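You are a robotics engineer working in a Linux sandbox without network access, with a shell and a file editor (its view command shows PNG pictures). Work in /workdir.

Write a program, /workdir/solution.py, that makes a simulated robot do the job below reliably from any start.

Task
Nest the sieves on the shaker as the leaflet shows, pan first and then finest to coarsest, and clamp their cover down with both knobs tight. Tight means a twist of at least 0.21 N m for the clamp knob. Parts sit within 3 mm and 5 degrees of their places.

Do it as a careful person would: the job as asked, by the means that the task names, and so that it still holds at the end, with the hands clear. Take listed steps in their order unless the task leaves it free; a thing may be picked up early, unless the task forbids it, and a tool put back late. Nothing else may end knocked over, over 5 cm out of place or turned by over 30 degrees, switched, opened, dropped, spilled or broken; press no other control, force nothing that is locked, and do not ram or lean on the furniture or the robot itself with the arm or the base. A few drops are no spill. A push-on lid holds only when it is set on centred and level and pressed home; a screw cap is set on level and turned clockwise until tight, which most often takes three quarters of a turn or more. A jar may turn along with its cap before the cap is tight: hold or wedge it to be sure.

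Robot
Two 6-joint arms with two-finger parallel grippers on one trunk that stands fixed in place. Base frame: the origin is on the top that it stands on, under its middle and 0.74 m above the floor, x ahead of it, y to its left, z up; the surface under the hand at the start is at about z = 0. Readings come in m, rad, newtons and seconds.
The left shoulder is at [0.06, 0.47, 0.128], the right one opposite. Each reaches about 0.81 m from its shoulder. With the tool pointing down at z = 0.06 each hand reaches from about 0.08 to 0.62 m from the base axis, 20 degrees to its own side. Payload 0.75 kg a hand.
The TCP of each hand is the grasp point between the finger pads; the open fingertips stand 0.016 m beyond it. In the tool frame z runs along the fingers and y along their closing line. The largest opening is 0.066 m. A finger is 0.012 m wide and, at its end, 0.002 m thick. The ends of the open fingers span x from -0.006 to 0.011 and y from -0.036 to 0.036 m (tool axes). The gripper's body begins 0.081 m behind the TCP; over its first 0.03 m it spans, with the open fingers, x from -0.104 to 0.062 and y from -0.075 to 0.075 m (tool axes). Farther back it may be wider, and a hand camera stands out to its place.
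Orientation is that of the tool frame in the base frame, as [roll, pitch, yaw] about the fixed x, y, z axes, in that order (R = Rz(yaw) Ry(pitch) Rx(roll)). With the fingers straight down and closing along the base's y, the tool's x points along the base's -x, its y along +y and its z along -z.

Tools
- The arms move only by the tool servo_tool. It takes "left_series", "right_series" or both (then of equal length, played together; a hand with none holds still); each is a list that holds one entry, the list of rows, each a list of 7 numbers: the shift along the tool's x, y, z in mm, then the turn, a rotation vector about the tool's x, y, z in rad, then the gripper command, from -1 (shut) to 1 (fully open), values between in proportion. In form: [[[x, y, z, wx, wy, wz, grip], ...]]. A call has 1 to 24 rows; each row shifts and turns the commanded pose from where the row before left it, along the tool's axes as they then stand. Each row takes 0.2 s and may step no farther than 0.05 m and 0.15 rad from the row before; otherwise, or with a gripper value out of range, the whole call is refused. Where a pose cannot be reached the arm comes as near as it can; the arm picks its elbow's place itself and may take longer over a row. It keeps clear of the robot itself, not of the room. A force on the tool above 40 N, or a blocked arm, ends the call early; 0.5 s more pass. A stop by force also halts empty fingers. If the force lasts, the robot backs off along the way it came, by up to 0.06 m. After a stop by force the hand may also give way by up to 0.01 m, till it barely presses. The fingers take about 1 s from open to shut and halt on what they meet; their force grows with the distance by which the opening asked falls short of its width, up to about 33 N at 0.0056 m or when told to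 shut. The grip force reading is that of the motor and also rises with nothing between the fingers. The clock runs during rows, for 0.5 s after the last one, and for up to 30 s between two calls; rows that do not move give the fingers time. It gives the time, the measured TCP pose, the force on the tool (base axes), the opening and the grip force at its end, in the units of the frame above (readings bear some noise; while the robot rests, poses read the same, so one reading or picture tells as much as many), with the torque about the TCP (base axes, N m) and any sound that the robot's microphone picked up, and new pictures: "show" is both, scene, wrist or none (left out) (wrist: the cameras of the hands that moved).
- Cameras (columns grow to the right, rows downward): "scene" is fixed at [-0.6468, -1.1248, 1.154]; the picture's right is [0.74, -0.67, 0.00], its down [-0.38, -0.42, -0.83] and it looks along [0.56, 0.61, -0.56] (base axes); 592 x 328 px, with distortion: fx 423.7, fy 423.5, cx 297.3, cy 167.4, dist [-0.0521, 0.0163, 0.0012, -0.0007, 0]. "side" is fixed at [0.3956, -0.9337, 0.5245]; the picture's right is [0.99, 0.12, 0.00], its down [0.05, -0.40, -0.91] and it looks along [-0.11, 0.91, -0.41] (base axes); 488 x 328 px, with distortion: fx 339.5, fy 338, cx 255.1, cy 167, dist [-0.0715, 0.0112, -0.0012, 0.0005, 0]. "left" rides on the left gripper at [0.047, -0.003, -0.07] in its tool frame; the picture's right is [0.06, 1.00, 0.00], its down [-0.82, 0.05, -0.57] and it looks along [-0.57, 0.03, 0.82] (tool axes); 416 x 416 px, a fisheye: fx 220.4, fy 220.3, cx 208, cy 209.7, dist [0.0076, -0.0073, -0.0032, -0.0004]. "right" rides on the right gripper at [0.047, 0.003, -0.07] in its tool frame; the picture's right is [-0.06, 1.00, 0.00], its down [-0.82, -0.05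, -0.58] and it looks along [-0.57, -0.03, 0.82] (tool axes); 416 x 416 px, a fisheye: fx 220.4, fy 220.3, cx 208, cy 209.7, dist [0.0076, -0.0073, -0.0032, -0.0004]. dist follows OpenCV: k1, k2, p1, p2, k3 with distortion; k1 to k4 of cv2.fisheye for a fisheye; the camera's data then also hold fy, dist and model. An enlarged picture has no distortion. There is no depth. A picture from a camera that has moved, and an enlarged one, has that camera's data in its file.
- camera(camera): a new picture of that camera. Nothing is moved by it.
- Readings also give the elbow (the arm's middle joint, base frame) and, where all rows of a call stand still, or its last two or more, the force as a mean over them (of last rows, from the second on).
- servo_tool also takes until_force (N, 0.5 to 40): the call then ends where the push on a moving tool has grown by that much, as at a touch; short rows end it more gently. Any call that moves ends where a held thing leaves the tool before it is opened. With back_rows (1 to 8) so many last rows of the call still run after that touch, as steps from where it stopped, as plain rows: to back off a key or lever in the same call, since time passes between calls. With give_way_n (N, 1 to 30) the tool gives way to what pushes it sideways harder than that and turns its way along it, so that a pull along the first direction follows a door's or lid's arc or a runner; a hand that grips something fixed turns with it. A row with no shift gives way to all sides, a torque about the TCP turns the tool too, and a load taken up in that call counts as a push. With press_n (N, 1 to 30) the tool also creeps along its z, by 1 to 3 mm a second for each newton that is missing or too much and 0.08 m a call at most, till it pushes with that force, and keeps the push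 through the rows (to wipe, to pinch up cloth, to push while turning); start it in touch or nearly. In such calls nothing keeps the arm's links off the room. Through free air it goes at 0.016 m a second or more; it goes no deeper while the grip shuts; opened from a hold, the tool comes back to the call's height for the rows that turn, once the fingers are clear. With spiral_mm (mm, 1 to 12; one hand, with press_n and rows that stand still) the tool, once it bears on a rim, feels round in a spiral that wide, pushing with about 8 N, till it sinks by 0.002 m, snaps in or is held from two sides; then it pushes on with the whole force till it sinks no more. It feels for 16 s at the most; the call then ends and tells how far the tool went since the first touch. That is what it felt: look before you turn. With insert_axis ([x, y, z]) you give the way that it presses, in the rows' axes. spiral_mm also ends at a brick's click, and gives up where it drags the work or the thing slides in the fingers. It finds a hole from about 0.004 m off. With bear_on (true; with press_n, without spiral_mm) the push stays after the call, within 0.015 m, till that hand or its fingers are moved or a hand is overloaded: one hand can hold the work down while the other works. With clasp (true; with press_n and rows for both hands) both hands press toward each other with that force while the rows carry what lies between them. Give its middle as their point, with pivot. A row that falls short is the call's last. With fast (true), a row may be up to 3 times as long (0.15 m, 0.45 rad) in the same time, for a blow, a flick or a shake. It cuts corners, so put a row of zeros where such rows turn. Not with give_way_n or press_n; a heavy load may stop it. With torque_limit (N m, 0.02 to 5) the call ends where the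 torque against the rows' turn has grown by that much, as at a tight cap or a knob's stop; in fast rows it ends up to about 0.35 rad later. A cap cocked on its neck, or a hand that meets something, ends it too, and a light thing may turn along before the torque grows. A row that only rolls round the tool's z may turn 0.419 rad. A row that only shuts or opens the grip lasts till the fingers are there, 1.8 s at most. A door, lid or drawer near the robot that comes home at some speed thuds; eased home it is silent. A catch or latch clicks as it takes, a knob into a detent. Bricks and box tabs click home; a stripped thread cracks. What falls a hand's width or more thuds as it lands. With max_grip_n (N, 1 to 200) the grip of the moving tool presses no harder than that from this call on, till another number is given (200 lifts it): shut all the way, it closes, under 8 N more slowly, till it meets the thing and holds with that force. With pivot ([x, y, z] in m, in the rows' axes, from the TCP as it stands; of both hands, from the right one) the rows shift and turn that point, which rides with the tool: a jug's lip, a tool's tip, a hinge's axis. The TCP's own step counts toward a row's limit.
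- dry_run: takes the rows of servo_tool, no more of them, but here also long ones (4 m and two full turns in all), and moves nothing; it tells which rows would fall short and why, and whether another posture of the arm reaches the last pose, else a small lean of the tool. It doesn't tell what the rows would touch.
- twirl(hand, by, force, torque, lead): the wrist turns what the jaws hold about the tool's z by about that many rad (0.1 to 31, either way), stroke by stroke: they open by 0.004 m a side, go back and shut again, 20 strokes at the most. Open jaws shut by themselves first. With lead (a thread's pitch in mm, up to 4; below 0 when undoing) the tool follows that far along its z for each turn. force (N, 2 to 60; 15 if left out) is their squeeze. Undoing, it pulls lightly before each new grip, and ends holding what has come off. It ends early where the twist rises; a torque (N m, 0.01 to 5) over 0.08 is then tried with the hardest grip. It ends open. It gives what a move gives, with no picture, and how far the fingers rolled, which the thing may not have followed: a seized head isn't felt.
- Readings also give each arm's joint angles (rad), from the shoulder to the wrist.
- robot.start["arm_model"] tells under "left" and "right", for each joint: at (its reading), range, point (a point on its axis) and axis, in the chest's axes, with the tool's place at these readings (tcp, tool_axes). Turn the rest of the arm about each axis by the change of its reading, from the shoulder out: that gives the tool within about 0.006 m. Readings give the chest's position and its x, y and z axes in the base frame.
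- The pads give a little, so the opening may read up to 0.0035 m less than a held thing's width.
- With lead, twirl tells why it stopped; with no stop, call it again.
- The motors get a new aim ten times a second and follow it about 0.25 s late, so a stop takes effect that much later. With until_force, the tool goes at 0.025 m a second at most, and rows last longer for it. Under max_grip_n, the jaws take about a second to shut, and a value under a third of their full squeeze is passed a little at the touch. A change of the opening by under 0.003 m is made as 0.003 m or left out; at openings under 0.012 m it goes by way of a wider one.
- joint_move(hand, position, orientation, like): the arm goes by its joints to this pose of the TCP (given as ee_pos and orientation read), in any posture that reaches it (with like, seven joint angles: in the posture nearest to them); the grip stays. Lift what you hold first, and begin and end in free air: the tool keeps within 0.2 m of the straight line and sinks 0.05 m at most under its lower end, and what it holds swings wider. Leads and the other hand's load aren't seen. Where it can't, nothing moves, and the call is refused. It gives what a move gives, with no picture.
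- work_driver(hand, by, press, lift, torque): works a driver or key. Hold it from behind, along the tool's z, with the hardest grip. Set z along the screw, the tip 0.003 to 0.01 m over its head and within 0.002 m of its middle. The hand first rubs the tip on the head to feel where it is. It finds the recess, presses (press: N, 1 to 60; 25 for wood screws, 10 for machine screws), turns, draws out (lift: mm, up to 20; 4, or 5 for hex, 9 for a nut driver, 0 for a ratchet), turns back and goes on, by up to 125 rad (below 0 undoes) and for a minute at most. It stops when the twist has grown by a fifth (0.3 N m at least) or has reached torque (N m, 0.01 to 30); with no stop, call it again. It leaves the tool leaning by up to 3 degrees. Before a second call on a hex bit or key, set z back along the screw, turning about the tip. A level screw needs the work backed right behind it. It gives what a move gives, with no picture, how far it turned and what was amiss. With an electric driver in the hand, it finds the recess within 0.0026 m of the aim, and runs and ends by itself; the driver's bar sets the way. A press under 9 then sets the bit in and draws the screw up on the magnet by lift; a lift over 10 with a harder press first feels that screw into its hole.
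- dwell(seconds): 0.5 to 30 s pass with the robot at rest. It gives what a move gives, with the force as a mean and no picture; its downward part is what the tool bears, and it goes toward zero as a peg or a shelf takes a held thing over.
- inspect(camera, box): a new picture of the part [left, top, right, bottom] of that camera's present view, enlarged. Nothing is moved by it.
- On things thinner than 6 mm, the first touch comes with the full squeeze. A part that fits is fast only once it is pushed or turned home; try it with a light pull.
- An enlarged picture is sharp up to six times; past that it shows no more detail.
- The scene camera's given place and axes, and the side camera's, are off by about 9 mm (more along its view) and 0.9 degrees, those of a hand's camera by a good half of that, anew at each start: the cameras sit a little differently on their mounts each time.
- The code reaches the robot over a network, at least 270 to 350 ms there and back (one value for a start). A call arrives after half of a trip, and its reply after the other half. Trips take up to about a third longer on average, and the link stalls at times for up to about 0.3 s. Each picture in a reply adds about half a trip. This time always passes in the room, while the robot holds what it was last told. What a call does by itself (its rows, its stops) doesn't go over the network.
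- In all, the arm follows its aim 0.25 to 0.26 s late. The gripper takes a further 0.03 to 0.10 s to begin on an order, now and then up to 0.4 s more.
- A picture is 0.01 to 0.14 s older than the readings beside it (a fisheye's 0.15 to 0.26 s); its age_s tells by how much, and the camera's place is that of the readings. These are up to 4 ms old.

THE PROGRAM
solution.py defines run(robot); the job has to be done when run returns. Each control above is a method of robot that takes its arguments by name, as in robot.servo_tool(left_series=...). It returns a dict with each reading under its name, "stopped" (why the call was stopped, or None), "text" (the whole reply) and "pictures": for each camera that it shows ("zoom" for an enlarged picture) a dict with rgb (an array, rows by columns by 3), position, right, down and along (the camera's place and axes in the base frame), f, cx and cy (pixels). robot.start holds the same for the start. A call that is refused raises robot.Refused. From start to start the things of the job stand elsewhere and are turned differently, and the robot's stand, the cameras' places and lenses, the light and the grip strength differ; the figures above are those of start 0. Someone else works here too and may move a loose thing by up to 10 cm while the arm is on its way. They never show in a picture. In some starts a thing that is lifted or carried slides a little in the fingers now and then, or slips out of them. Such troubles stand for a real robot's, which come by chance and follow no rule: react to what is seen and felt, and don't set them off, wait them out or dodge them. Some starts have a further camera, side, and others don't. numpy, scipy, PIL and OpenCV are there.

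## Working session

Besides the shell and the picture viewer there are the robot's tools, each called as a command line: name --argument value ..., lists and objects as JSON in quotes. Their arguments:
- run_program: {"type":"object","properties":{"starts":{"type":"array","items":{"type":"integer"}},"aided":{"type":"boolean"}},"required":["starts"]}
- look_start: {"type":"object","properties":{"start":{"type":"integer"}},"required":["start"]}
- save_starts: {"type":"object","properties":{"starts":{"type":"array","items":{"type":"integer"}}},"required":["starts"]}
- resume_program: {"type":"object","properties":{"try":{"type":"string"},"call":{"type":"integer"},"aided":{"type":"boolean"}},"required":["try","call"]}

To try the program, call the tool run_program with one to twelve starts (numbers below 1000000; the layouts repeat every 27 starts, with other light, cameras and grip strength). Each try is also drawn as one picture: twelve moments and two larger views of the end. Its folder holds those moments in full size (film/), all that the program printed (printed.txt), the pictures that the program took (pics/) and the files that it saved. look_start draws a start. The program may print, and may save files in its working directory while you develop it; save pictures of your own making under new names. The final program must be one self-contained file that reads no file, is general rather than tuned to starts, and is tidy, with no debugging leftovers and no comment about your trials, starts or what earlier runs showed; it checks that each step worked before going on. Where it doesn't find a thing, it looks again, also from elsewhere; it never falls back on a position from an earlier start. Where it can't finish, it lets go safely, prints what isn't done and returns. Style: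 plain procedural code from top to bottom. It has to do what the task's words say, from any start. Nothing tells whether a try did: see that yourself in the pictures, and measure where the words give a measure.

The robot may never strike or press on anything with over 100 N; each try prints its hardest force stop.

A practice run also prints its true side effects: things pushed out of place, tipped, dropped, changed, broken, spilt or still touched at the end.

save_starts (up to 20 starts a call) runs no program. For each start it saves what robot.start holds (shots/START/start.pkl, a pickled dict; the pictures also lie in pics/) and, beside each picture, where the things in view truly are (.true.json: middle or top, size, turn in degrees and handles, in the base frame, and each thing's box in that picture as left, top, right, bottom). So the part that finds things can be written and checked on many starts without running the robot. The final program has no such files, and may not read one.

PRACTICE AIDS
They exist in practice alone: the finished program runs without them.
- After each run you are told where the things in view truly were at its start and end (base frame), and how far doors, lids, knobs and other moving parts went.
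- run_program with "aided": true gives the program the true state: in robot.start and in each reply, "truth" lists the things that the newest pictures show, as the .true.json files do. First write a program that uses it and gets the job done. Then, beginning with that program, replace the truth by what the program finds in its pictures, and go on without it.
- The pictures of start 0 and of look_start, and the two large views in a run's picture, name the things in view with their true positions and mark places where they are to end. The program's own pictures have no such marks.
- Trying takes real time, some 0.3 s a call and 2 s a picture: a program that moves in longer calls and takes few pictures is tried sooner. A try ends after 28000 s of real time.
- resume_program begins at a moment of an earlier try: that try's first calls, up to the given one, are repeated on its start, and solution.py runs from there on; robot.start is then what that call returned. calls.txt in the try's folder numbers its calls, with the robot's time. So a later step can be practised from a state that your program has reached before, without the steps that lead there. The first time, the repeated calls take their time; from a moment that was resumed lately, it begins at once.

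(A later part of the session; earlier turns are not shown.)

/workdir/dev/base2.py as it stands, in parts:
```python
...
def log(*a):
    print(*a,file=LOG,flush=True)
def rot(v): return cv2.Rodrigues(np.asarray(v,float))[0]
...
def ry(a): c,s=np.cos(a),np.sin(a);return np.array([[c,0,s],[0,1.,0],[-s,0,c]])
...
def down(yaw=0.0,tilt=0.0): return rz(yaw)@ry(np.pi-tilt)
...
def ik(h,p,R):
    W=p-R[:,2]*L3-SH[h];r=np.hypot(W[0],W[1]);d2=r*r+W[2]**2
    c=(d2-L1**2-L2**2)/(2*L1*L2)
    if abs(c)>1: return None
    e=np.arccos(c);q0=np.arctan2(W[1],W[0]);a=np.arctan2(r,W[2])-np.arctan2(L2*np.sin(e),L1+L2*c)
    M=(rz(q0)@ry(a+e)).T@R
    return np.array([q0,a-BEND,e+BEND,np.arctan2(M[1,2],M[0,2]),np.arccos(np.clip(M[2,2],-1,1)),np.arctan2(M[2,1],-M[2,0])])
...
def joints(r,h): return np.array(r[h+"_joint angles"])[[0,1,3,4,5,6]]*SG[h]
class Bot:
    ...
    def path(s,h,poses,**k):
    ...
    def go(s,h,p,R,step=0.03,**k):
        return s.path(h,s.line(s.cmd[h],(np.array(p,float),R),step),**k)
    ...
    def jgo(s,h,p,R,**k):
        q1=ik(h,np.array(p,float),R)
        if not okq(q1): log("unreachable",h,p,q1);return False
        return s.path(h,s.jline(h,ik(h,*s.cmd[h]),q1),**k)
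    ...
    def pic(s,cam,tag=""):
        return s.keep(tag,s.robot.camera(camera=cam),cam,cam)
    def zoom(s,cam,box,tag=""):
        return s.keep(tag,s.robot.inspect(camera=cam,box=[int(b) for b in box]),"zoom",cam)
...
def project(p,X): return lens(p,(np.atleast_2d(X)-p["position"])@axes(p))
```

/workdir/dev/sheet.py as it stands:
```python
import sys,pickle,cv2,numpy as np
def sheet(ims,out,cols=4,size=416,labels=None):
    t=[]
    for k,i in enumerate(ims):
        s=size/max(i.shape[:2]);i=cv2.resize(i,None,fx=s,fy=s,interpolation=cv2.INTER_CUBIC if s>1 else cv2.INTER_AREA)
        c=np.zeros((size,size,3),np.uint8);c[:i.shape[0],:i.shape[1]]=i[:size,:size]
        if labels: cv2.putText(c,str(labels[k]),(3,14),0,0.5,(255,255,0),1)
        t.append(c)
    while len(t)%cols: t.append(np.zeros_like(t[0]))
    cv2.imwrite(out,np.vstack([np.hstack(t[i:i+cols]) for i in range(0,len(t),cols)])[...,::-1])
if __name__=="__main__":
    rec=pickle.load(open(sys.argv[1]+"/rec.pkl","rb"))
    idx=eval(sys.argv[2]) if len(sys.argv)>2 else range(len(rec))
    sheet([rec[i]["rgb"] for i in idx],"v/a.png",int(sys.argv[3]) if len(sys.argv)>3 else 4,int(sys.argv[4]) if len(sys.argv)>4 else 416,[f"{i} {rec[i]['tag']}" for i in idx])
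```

View /workdir/v/a.png

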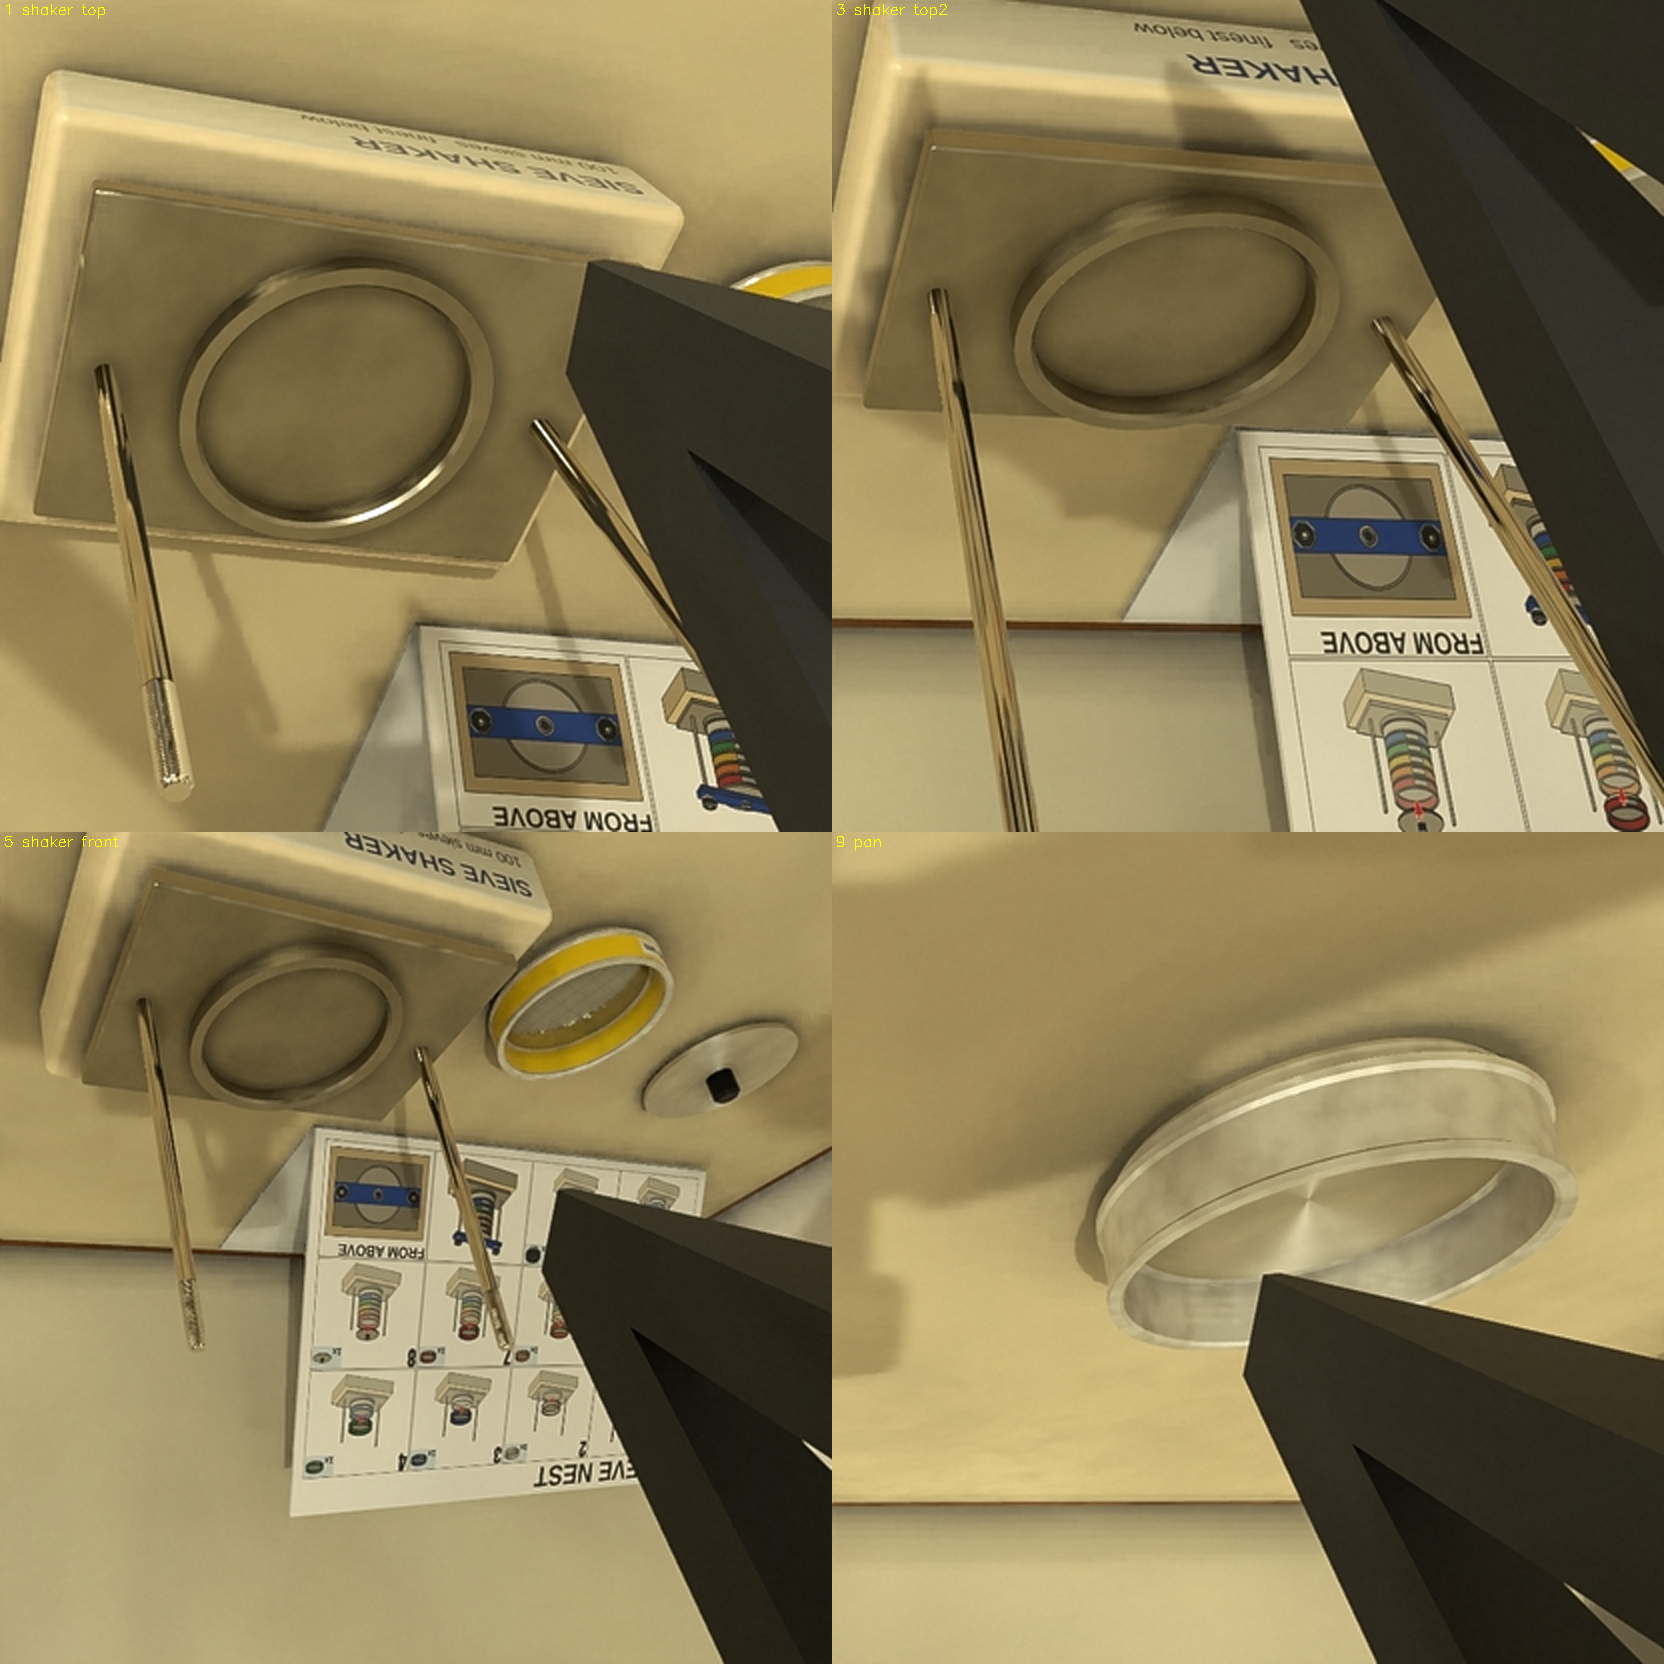

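```bash
cd /workdir; python3 dev/sheet.py runs/007_start0 "[46,47,48,49]" 2 600; cat > dev/t2.py <<'EOF'
exec(open('dev/base2.py').read())
for s in (0,2):
  rec=pickle.load(open(f'runs/007_start{s}/rec.pkl','rb'))
  for i,p in enumerate(rec[:46]):
    h=p['hand'];r=p['read'];
    if r['stopped'] or any('out of' in k for k in r):
        print(s,i,h,r[h+'_ee_pos'],joints(r,h),r[h+'_elbow'],r['stopped'],r[h+'_force'],'prev',joints(rec[i-1]['read'],h))
EOF
python3 dev/t2.py
```

```text
0 24 left [0.2497, 0.4294, 0.2353] [-0.414 -0.742  2.196  0.197  1.428 -0.386] [-0.086, 0.534, 0.389] stopped in row 5 (left hand): the arm was blocked (upper arm on something outside); the commanded pose is now the measured one [12.8, 4.6, 5.1] prev [-0.003 -0.332  1.587  0.003  1.906 -0.003]
0 27 left [0.1999, 0.2106, 0.2817] [-1.332 -0.304  1.759  0.379  1.578 -1.173] [0.052, 0.5019, 0.4319] None [1.4, -0.3, -3.7] prev [-0.592 -0.159  1.791  0.075  1.358 -0.428]
0 28 left [0.1996, 0.2107, 0.2825] [-1.332 -0.305  1.759  0.38   1.578 -1.175] [0.052, 0.5019, 0.4319] None [2.8, -0.9, -2.4] prev [-1.332 -0.304  1.759  0.379  1.578 -1.173]
0 39 left [0.2186, 0.1082, 0.2011] [-1.333 -0.089  1.84   0.4    1.094 -0.93 ] [0.0681, 0.4382, 0.4319] None [-0.9, 7.9, -2.1] prev [-0.641 -0.117  1.929 -0.031  1.41  -0.258]
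2 24 left [0.2414, 0.4198, 0.2337] [-0.45  -0.78   2.222  0.171  1.412 -0.396] [-0.0921, 0.5429, 0.383] stopped in row 5 (left hand): the arm was blocked (upper arm on something outside); the commanded pose is now the measured one [-0.5, 1.3, -4.4] prev [-0.    -0.332  1.587 -0.     1.904  0.005]
2 27 left [0.2016, 0.2098, 0.2848] [-1.328 -0.3    1.747  0.384  1.581 -1.162] [0.0521, 0.5012, 0.4322] None [1.4, -1.1, -4.0] prev [-0.599 -0.159  1.782  0.082  1.36  -0.426]
2 28 left [0.2014, 0.2098, 0.2859] [-1.33  -0.3    1.745  0.386  1.583 -1.168] [0.0521, 0.5012, 0.4322] None [0.9, 1.5, -4.4] prev [-1.328 -0.3    1.747  0.384  1.581 -1.162]
2 39 left [0.2185, 0.1071, 0.1989] [-1.335 -0.082  1.84   0.4    1.093 -0.934] [0.0681, 0.4362, 0.432] None [-1.4, 7.3, -2.4] prev [-0.642 -0.117  1.934 -0.033  1.401 -0.262]
```

View /workdir/v/a.png

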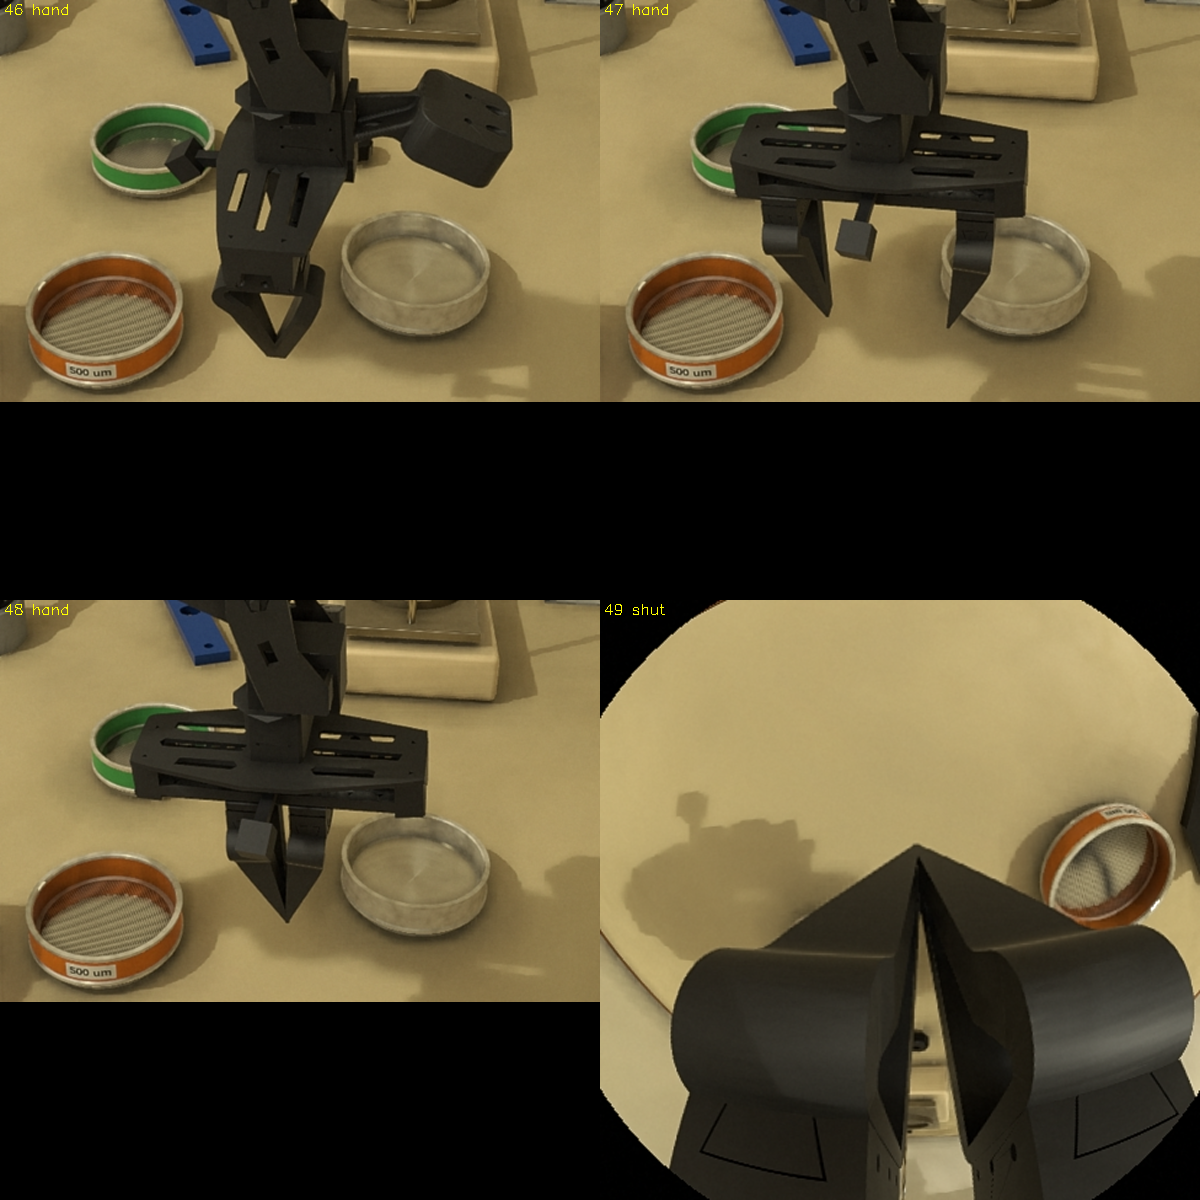

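```bash
cd /workdir; cat > dev/t3.py <<'EOF'
exec(open('dev/base2.py').read())
sys.path.insert(0,'dev');from sheet import sheet
ims=[]
for s in (0,1,2):
  rec=pickle.load(open(f'runs/007_start{s}/rec.pkl','rb'))
  for p in [rec[i] for i in (2,7,30,35)]:
    im=p['rgb'].copy()
    for t in p['truth']:
        if t['name'] in('catch pan','nesting sieve','nest cover','clamp knob'):
            a=np.linspace(0,6.283,40);z=0.03 if t['name']!='nest cover' else 0.007
            X=np.c_[t['centre'][0]+t['size'][0]/2*np.cos(a),t['centre'][1]+t['size'][0]/2*np.sin(a),a*0+z]
            cv2.polylines(im,[np.int32(project(p,X))],True,(255,0,255),1)
    ims.append(im)
sheet(ims,'v/a.png')
EOF
python3 dev/t3.py
```

```text
(no output)
```

View /workdir/v/a.png

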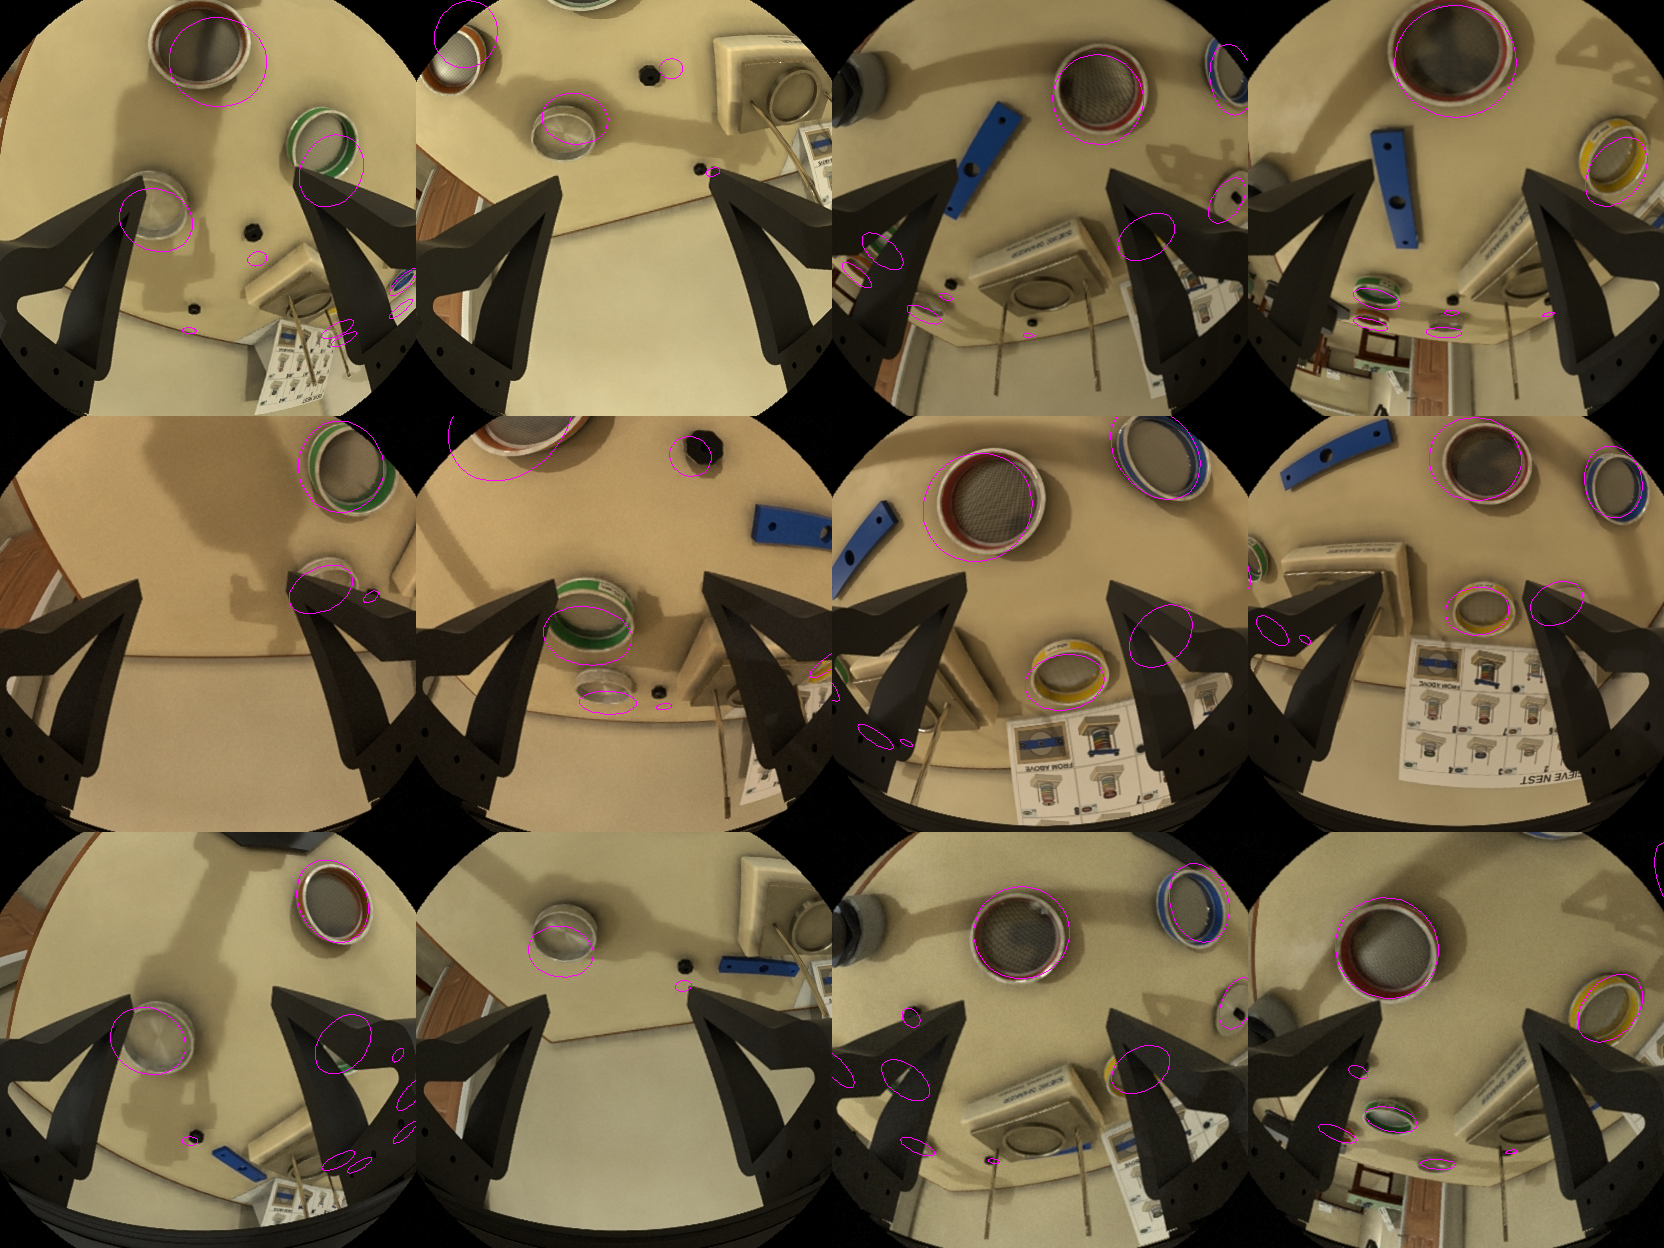

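```bash
cd /workdir; cat dev/base2.py > solution.py; cat >> solution.py <<'EOF'
def view(B,h,X,yaw,tilt,dist,halves,tag,via=0.12):
    R=down(yaw,tilt);X=np.array(X)
    d=R@ry(-0.25)[:,2]
    p=X-d*dist-R@np.array([0.047,0,-0.07])
    log(tag,p,ik(h,p,R))
    if not B.jgo(h,p+[0,0,via],R): return
    B.go(h,p,R)
    P=B.pic(h,tag);u=project(P,X)[0]
    for half,du,dv in halves:
        c=np.clip(u+[du,dv],half,415-half);B.zoom(h,[c[0]-half,c[1]-half,c[0]+half,c[1]+half],tag)
    B.go(h,p+[0,0,via],R)
def run(robot):
    B=Bot(robot);h="right"
    B.jgo(h,[0.4,-0.45,0.25],down(0.5,0.5))
    view(B,h,[0.436,-0.324,0.02],1.2,1.2,0.17,[(85,0,0),(40,-50,0),(40,50,0)],"pan")
    view(B,h,[0.233,-0.393,0.02],2.5,1.2,0.17,[(85,0,0),(40,-50,0),(40,50,0)],"orange")
    B.jgo(h,[0.4,-0.45,0.25],down(0.5,0.5))
    view(B,h,[0.635,-0.11,0.013],0.9,1.15,0.15,[(42,0,0)],"knob")
    view(B,h,[0.635,-0.11,0.013],0.9,0.5,0.15,[(42,0,0)],"knob")
    B.jgo(h,[0.33,-0.25,0.25],down(0.8,0.6))
    view(B,h,[0.42,0.0,0.065],0.7,1.1,0.25,[(90,0,0),(50,0,0)],"ring",0.05)
    view(B,h,[0.42,-0.065,0.23],0.7,1.1,0.16,[(45,0,0)],"rod",0.02)
    B.jgo(h,[0.3,-0.35,0.25],down(0.3,0.3))
    h="left"
    view(B,h,[0.467,0.433,0.015],-0.9,1.05,0.17,[(85,0,0),(40,-50,0),(40,0,0)],"cover")
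    view(B,h,[0.24,0.456,0.02],-0.0,0.0,0.15,[(100,0,0)],"blue")
EOF
```

```text
(no output)
```

run_program --starts '[0]' --aided true

```text
start 0: the program ran to its end; ended at 54 s after 39 calls; force stops 0; side effects: none; picture: runs/008_start0/film.png
truly, at the start (base frame, m): catch pan middle [0.436, -0.324, 0.015], turned 111.0 degrees; nesting sieve middle [0.24, 0.456, 0.015], turned 79.0 degrees; nesting sieve middle [0.224, -0.197, 0.015], turned 163.0 degrees; nesting sieve middle [0.428, 0.247, 0.015], turned -105.0 degrees; nesting sieve middle [0.233, -0.393, 0.015], turned 3.0 degrees; nesting sieve middle [0.201, 0.254, 0.015], turned -22.0 degrees; nest cover middle [0.467, 0.433, 0.015], turned -65.0 degrees; clamp bar middle [0.21, 0.064, 0.006], turned 113.0 degrees; clamp knob middle [0.635, -0.11, 0.011], turned -145.0 degrees; clamp knob middle [0.39, -0.17, 0.011], turned 71.0 degrees
truly, at the end (base frame, m): catch pan middle [0.436, -0.324, 0.015], turned 111.0 degrees; nesting sieve middle [0.24, 0.456, 0.015], turned 79.0 degrees; nesting sieve middle [0.224, -0.197, 0.015], turned 163.0 degrees; nesting sieve middle [0.428, 0.247, 0.015], turned -105.0 degrees; nesting sieve middle [0.233, -0.393, 0.015], turned 3.0 degrees; nesting sieve middle [0.201, 0.254, 0.015], turned -22.0 degrees; nest cover middle [0.467, 0.433, 0.015], turned -65.0 degrees; clamp bar middle [0.21, 0.064, 0.006], turned 113.0 degrees; clamp knob middle [0.635, -0.11, 0.011], turned -145.0 degrees; clamp knob middle [0.39, -0.17, 0.011], turned 71.0 degrees
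```

```bash
cd /workdir; cat runs/008*/log.txt; python3 -c "
import pickle,sys;sys.path.insert(0,'dev');from sheet import sheet
rec=pickle.load(open('runs/008_start0/rec.pkl','rb'));I=[i for i,p in enumerate(rec) if 'model' not in p]
sheet([rec[i]['rgb'] for i in I],'v/a.png',4,416,[f'{i} '+rec[i]['tag'] for i in I])"
```

```text
pan [ 0.4047 -0.4046  0.0589] [-0.3718  0.3234  2.3109  1.3833  1.249  -2.604 ]
orange [ 0.3023 -0.4448  0.0589] [-0.2167  0.5296  1.8919  0.4128  1.8625 -2.8538]
unreachable right [ 0.3023 -0.4448  0.1789] [-0.2167  0.28    1.8089  0.4815  2.1631 -2.6952]
knob [ 0.5948 -0.1607  0.0528] [ 0.3763  0.6436  1.6474  2.0097  0.5285 -2.3004]
knob [ 0.6179 -0.1315  0.0839] [ 0.4863  0.8496  0.7954  0.2248  1.0439 -0.4822]
unreachable right [ 0.6179 -0.1315  0.2039] None
ring [ 0.2975 -0.1032  0.1299] [ 1.1887 -0.0126  2.3506 -2.0544  0.4922  2.3449]
rod [ 0.3646 -0.1116  0.2752] [ 0.9659 -0.1826  1.9822 -0.7594  0.347   0.8516]
cover [0.4175 0.4954 0.0664] [ 0.5729  0.2118  2.3031 -1.3179  1.101   2.4279]
blue [0.2499 0.456  0.0953] [-0.0736 -0.4639  2.4751  0.      1.1304 -0.0736]
```

View /workdir/v/a.png

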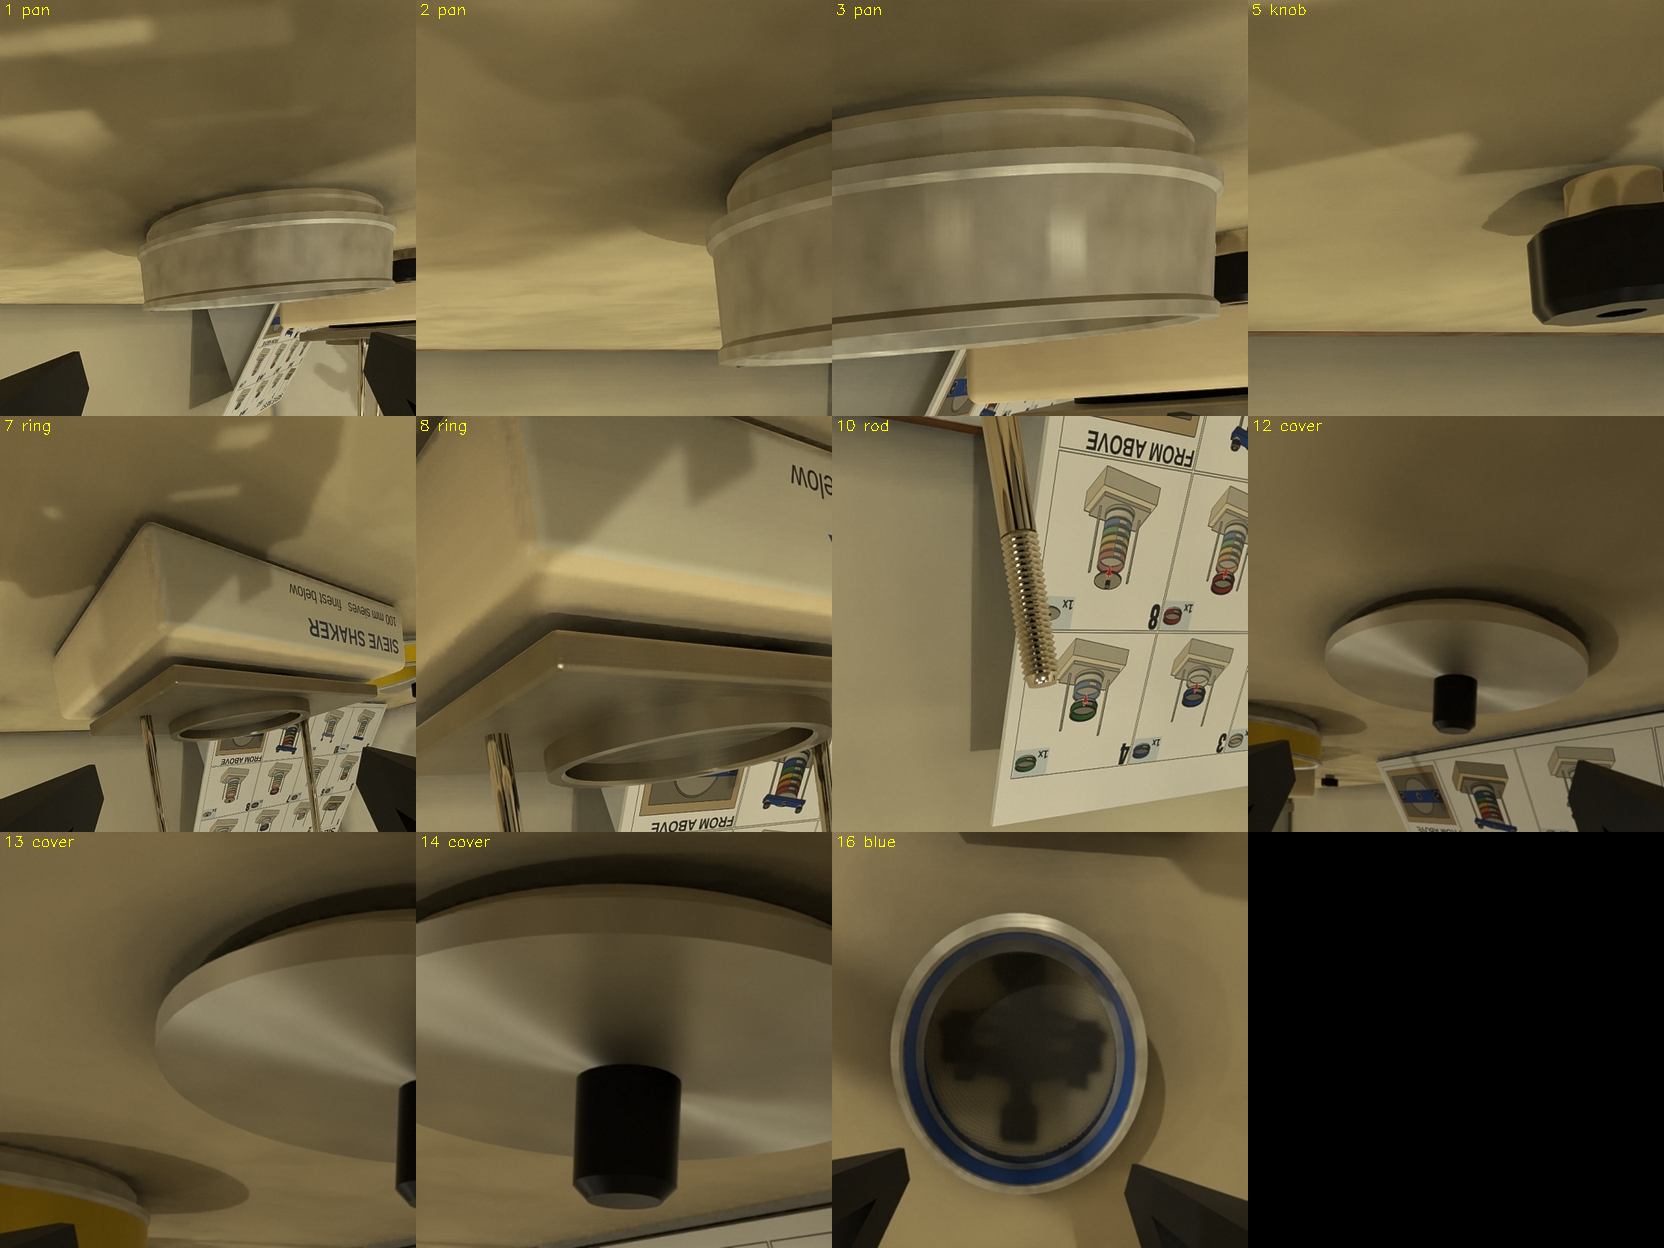

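```bash
cd /workdir; cat > dev/t4.py <<'EOF'
exec(open('dev/base2.py').read())
sys.path.insert(0,'dev');from sheet import sheet
rec=pickle.load(open('runs/008_start0/rec.pkl','rb'))
sheet([rec[i]['rgb'][::-1,::-1] for i in (1,3,16,12)],'v/a.png',2,832)
for i in (1,2,3,5,7,8,10,12,13,14,16): print(i,[rec[i][k] for k in('f','cx','cy')])
EOF
python3 dev/t4.py
```

```text
1 [397.6, 202.2, 415.3]
2 [883.7, 434.8, 597.5]
3 [875.0, -36.0, 595.7]
5 [890.4, 193.4, 603.0]
7 [365.1, 207.8, 407.2]
8 [745.6, 207.8, 537.4]
10 [844.6, 216.8, 561.6]
12 [390.6, 199.4, 420.6]
13 [872.8, 428.9, 607.6]
14 [937.7, 192.9, 621.8]
16 [307.7, 197.4, 392.0]
```

View /workdir/v/a.png

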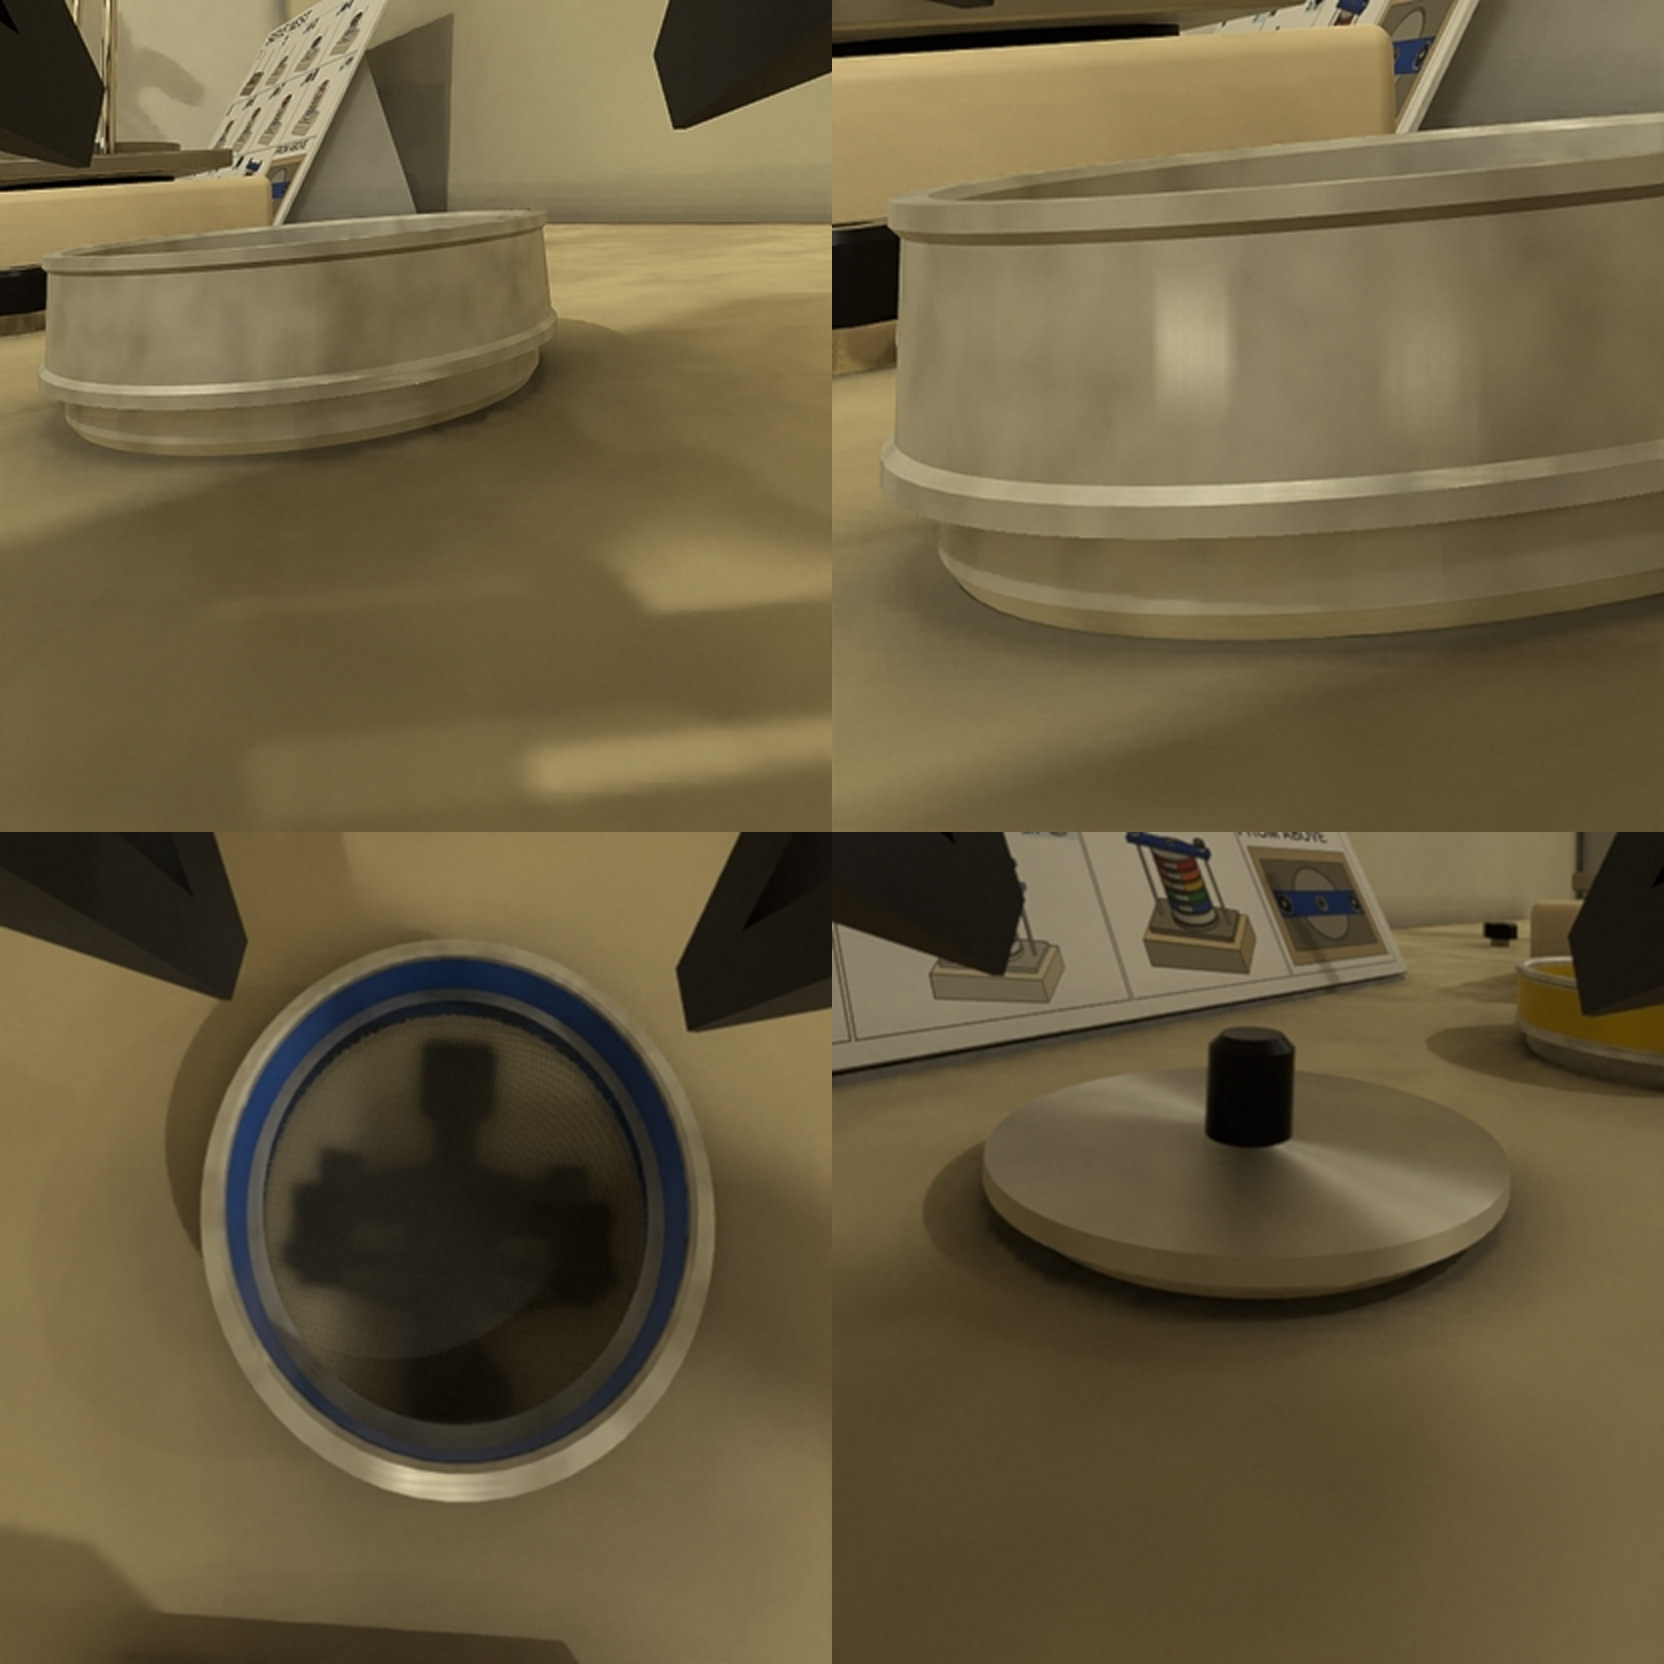

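```bash
cd /workdir; cat > dev/t5.py <<'EOF'
exec(open('dev/base2.py').read())
sys.path.insert(0,'dev');from sheet import sheet
from scipy.optimize import least_squares
rec=pickle.load(open('runs/008_start0/rec.pkl','rb'))
# points picked on flipped 2x sheet
def un(pts,ox,oy): return 415-((np.array(pts,float)-[ox,oy]+0.5)/2-0.5)
def circ(p,x,r,z):
    a=np.linspace(0,2*np.pi,3000);X=np.c_[r*np.cos(a),r*np.sin(a),a*0+z]/1000
    return project(p,X@rot([x[3],x[4],0]).T+x[:3])
def dist(C,u): return np.linalg.norm(C[None]-u[:,None],axis=2).min(1)
A,B=rec[1],rec[3]
obs=[(B,'sh',un([(900,513),(1000,531),(1150,539),(1300,534),(1500,515),(1660,492)],832,0)),
(B,'ch',un([(900,482),(1000,499),(1150,507),(1300,502),(1500,483),(1660,460)],832,0)),
(B,'top',un([(890,200),(1100,153),(1300,132),(1500,119),(1660,113),(1000,205),(1200,192),(1400,176)],832,0)),
(A,'top',un([(43,256),(546,212),(300,222),(450,212)],0,0)),
(A,'sh',un([(60,400),(200,410),(400,387),(540,346),(556,328)],0,0))]
def res(x):
    o=[]
    for p,k,u in obs:
        z={'sh':x[5],'ch':x[6],'top':30}[k];o+=list(dist(circ(p,x,51,z),u))
    return o
r=least_squares(res,[0.436,-0.324,0,0,0,6,8],x_scale=[.001,.001,.001,.01,.01,1,1],diff_step=None,loss='soft_l1');print(r.x,np.round(r.fun,1))
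x=r.x
ims=[]
for p in (rec[3],rec[2]):
    im=cv2.resize(p['rgb'],None,fx=2,fy=2,interpolation=cv2.INTER_CUBIC)
    for rr,z in [(45.5,0),(47.3,2),(51,6),(51,8),(50,9),(50,27.4),(51,28.4),(51,30),(48,30)]:
        for u in circ(p,x,rr,z)[::15]: cv2.circle(im,tuple(np.int32((u*2+0.5)*16)),8,(255,0,255),-1,cv2.LINE_AA,4)
    ims.append(im[::-1,::-1])
sheet(ims,'v/a.png',2,832)
EOF
python3 dev/t5.py
```

```text
[ 0.4093 -0.3236  0.0074 -0.0664  0.0255 -3.2085 10.2574] [38.6 17.8  0.6  9.   9.2  1.2 14.5  5.8  0.9  2.9  1.9  0.7  0.2  4.1  0.6  0.6  0.6  2.9  0.5  3.6  0.3  2.6  0.9  1.5 14.6  3.7  0.1 25.7 36.3]
```

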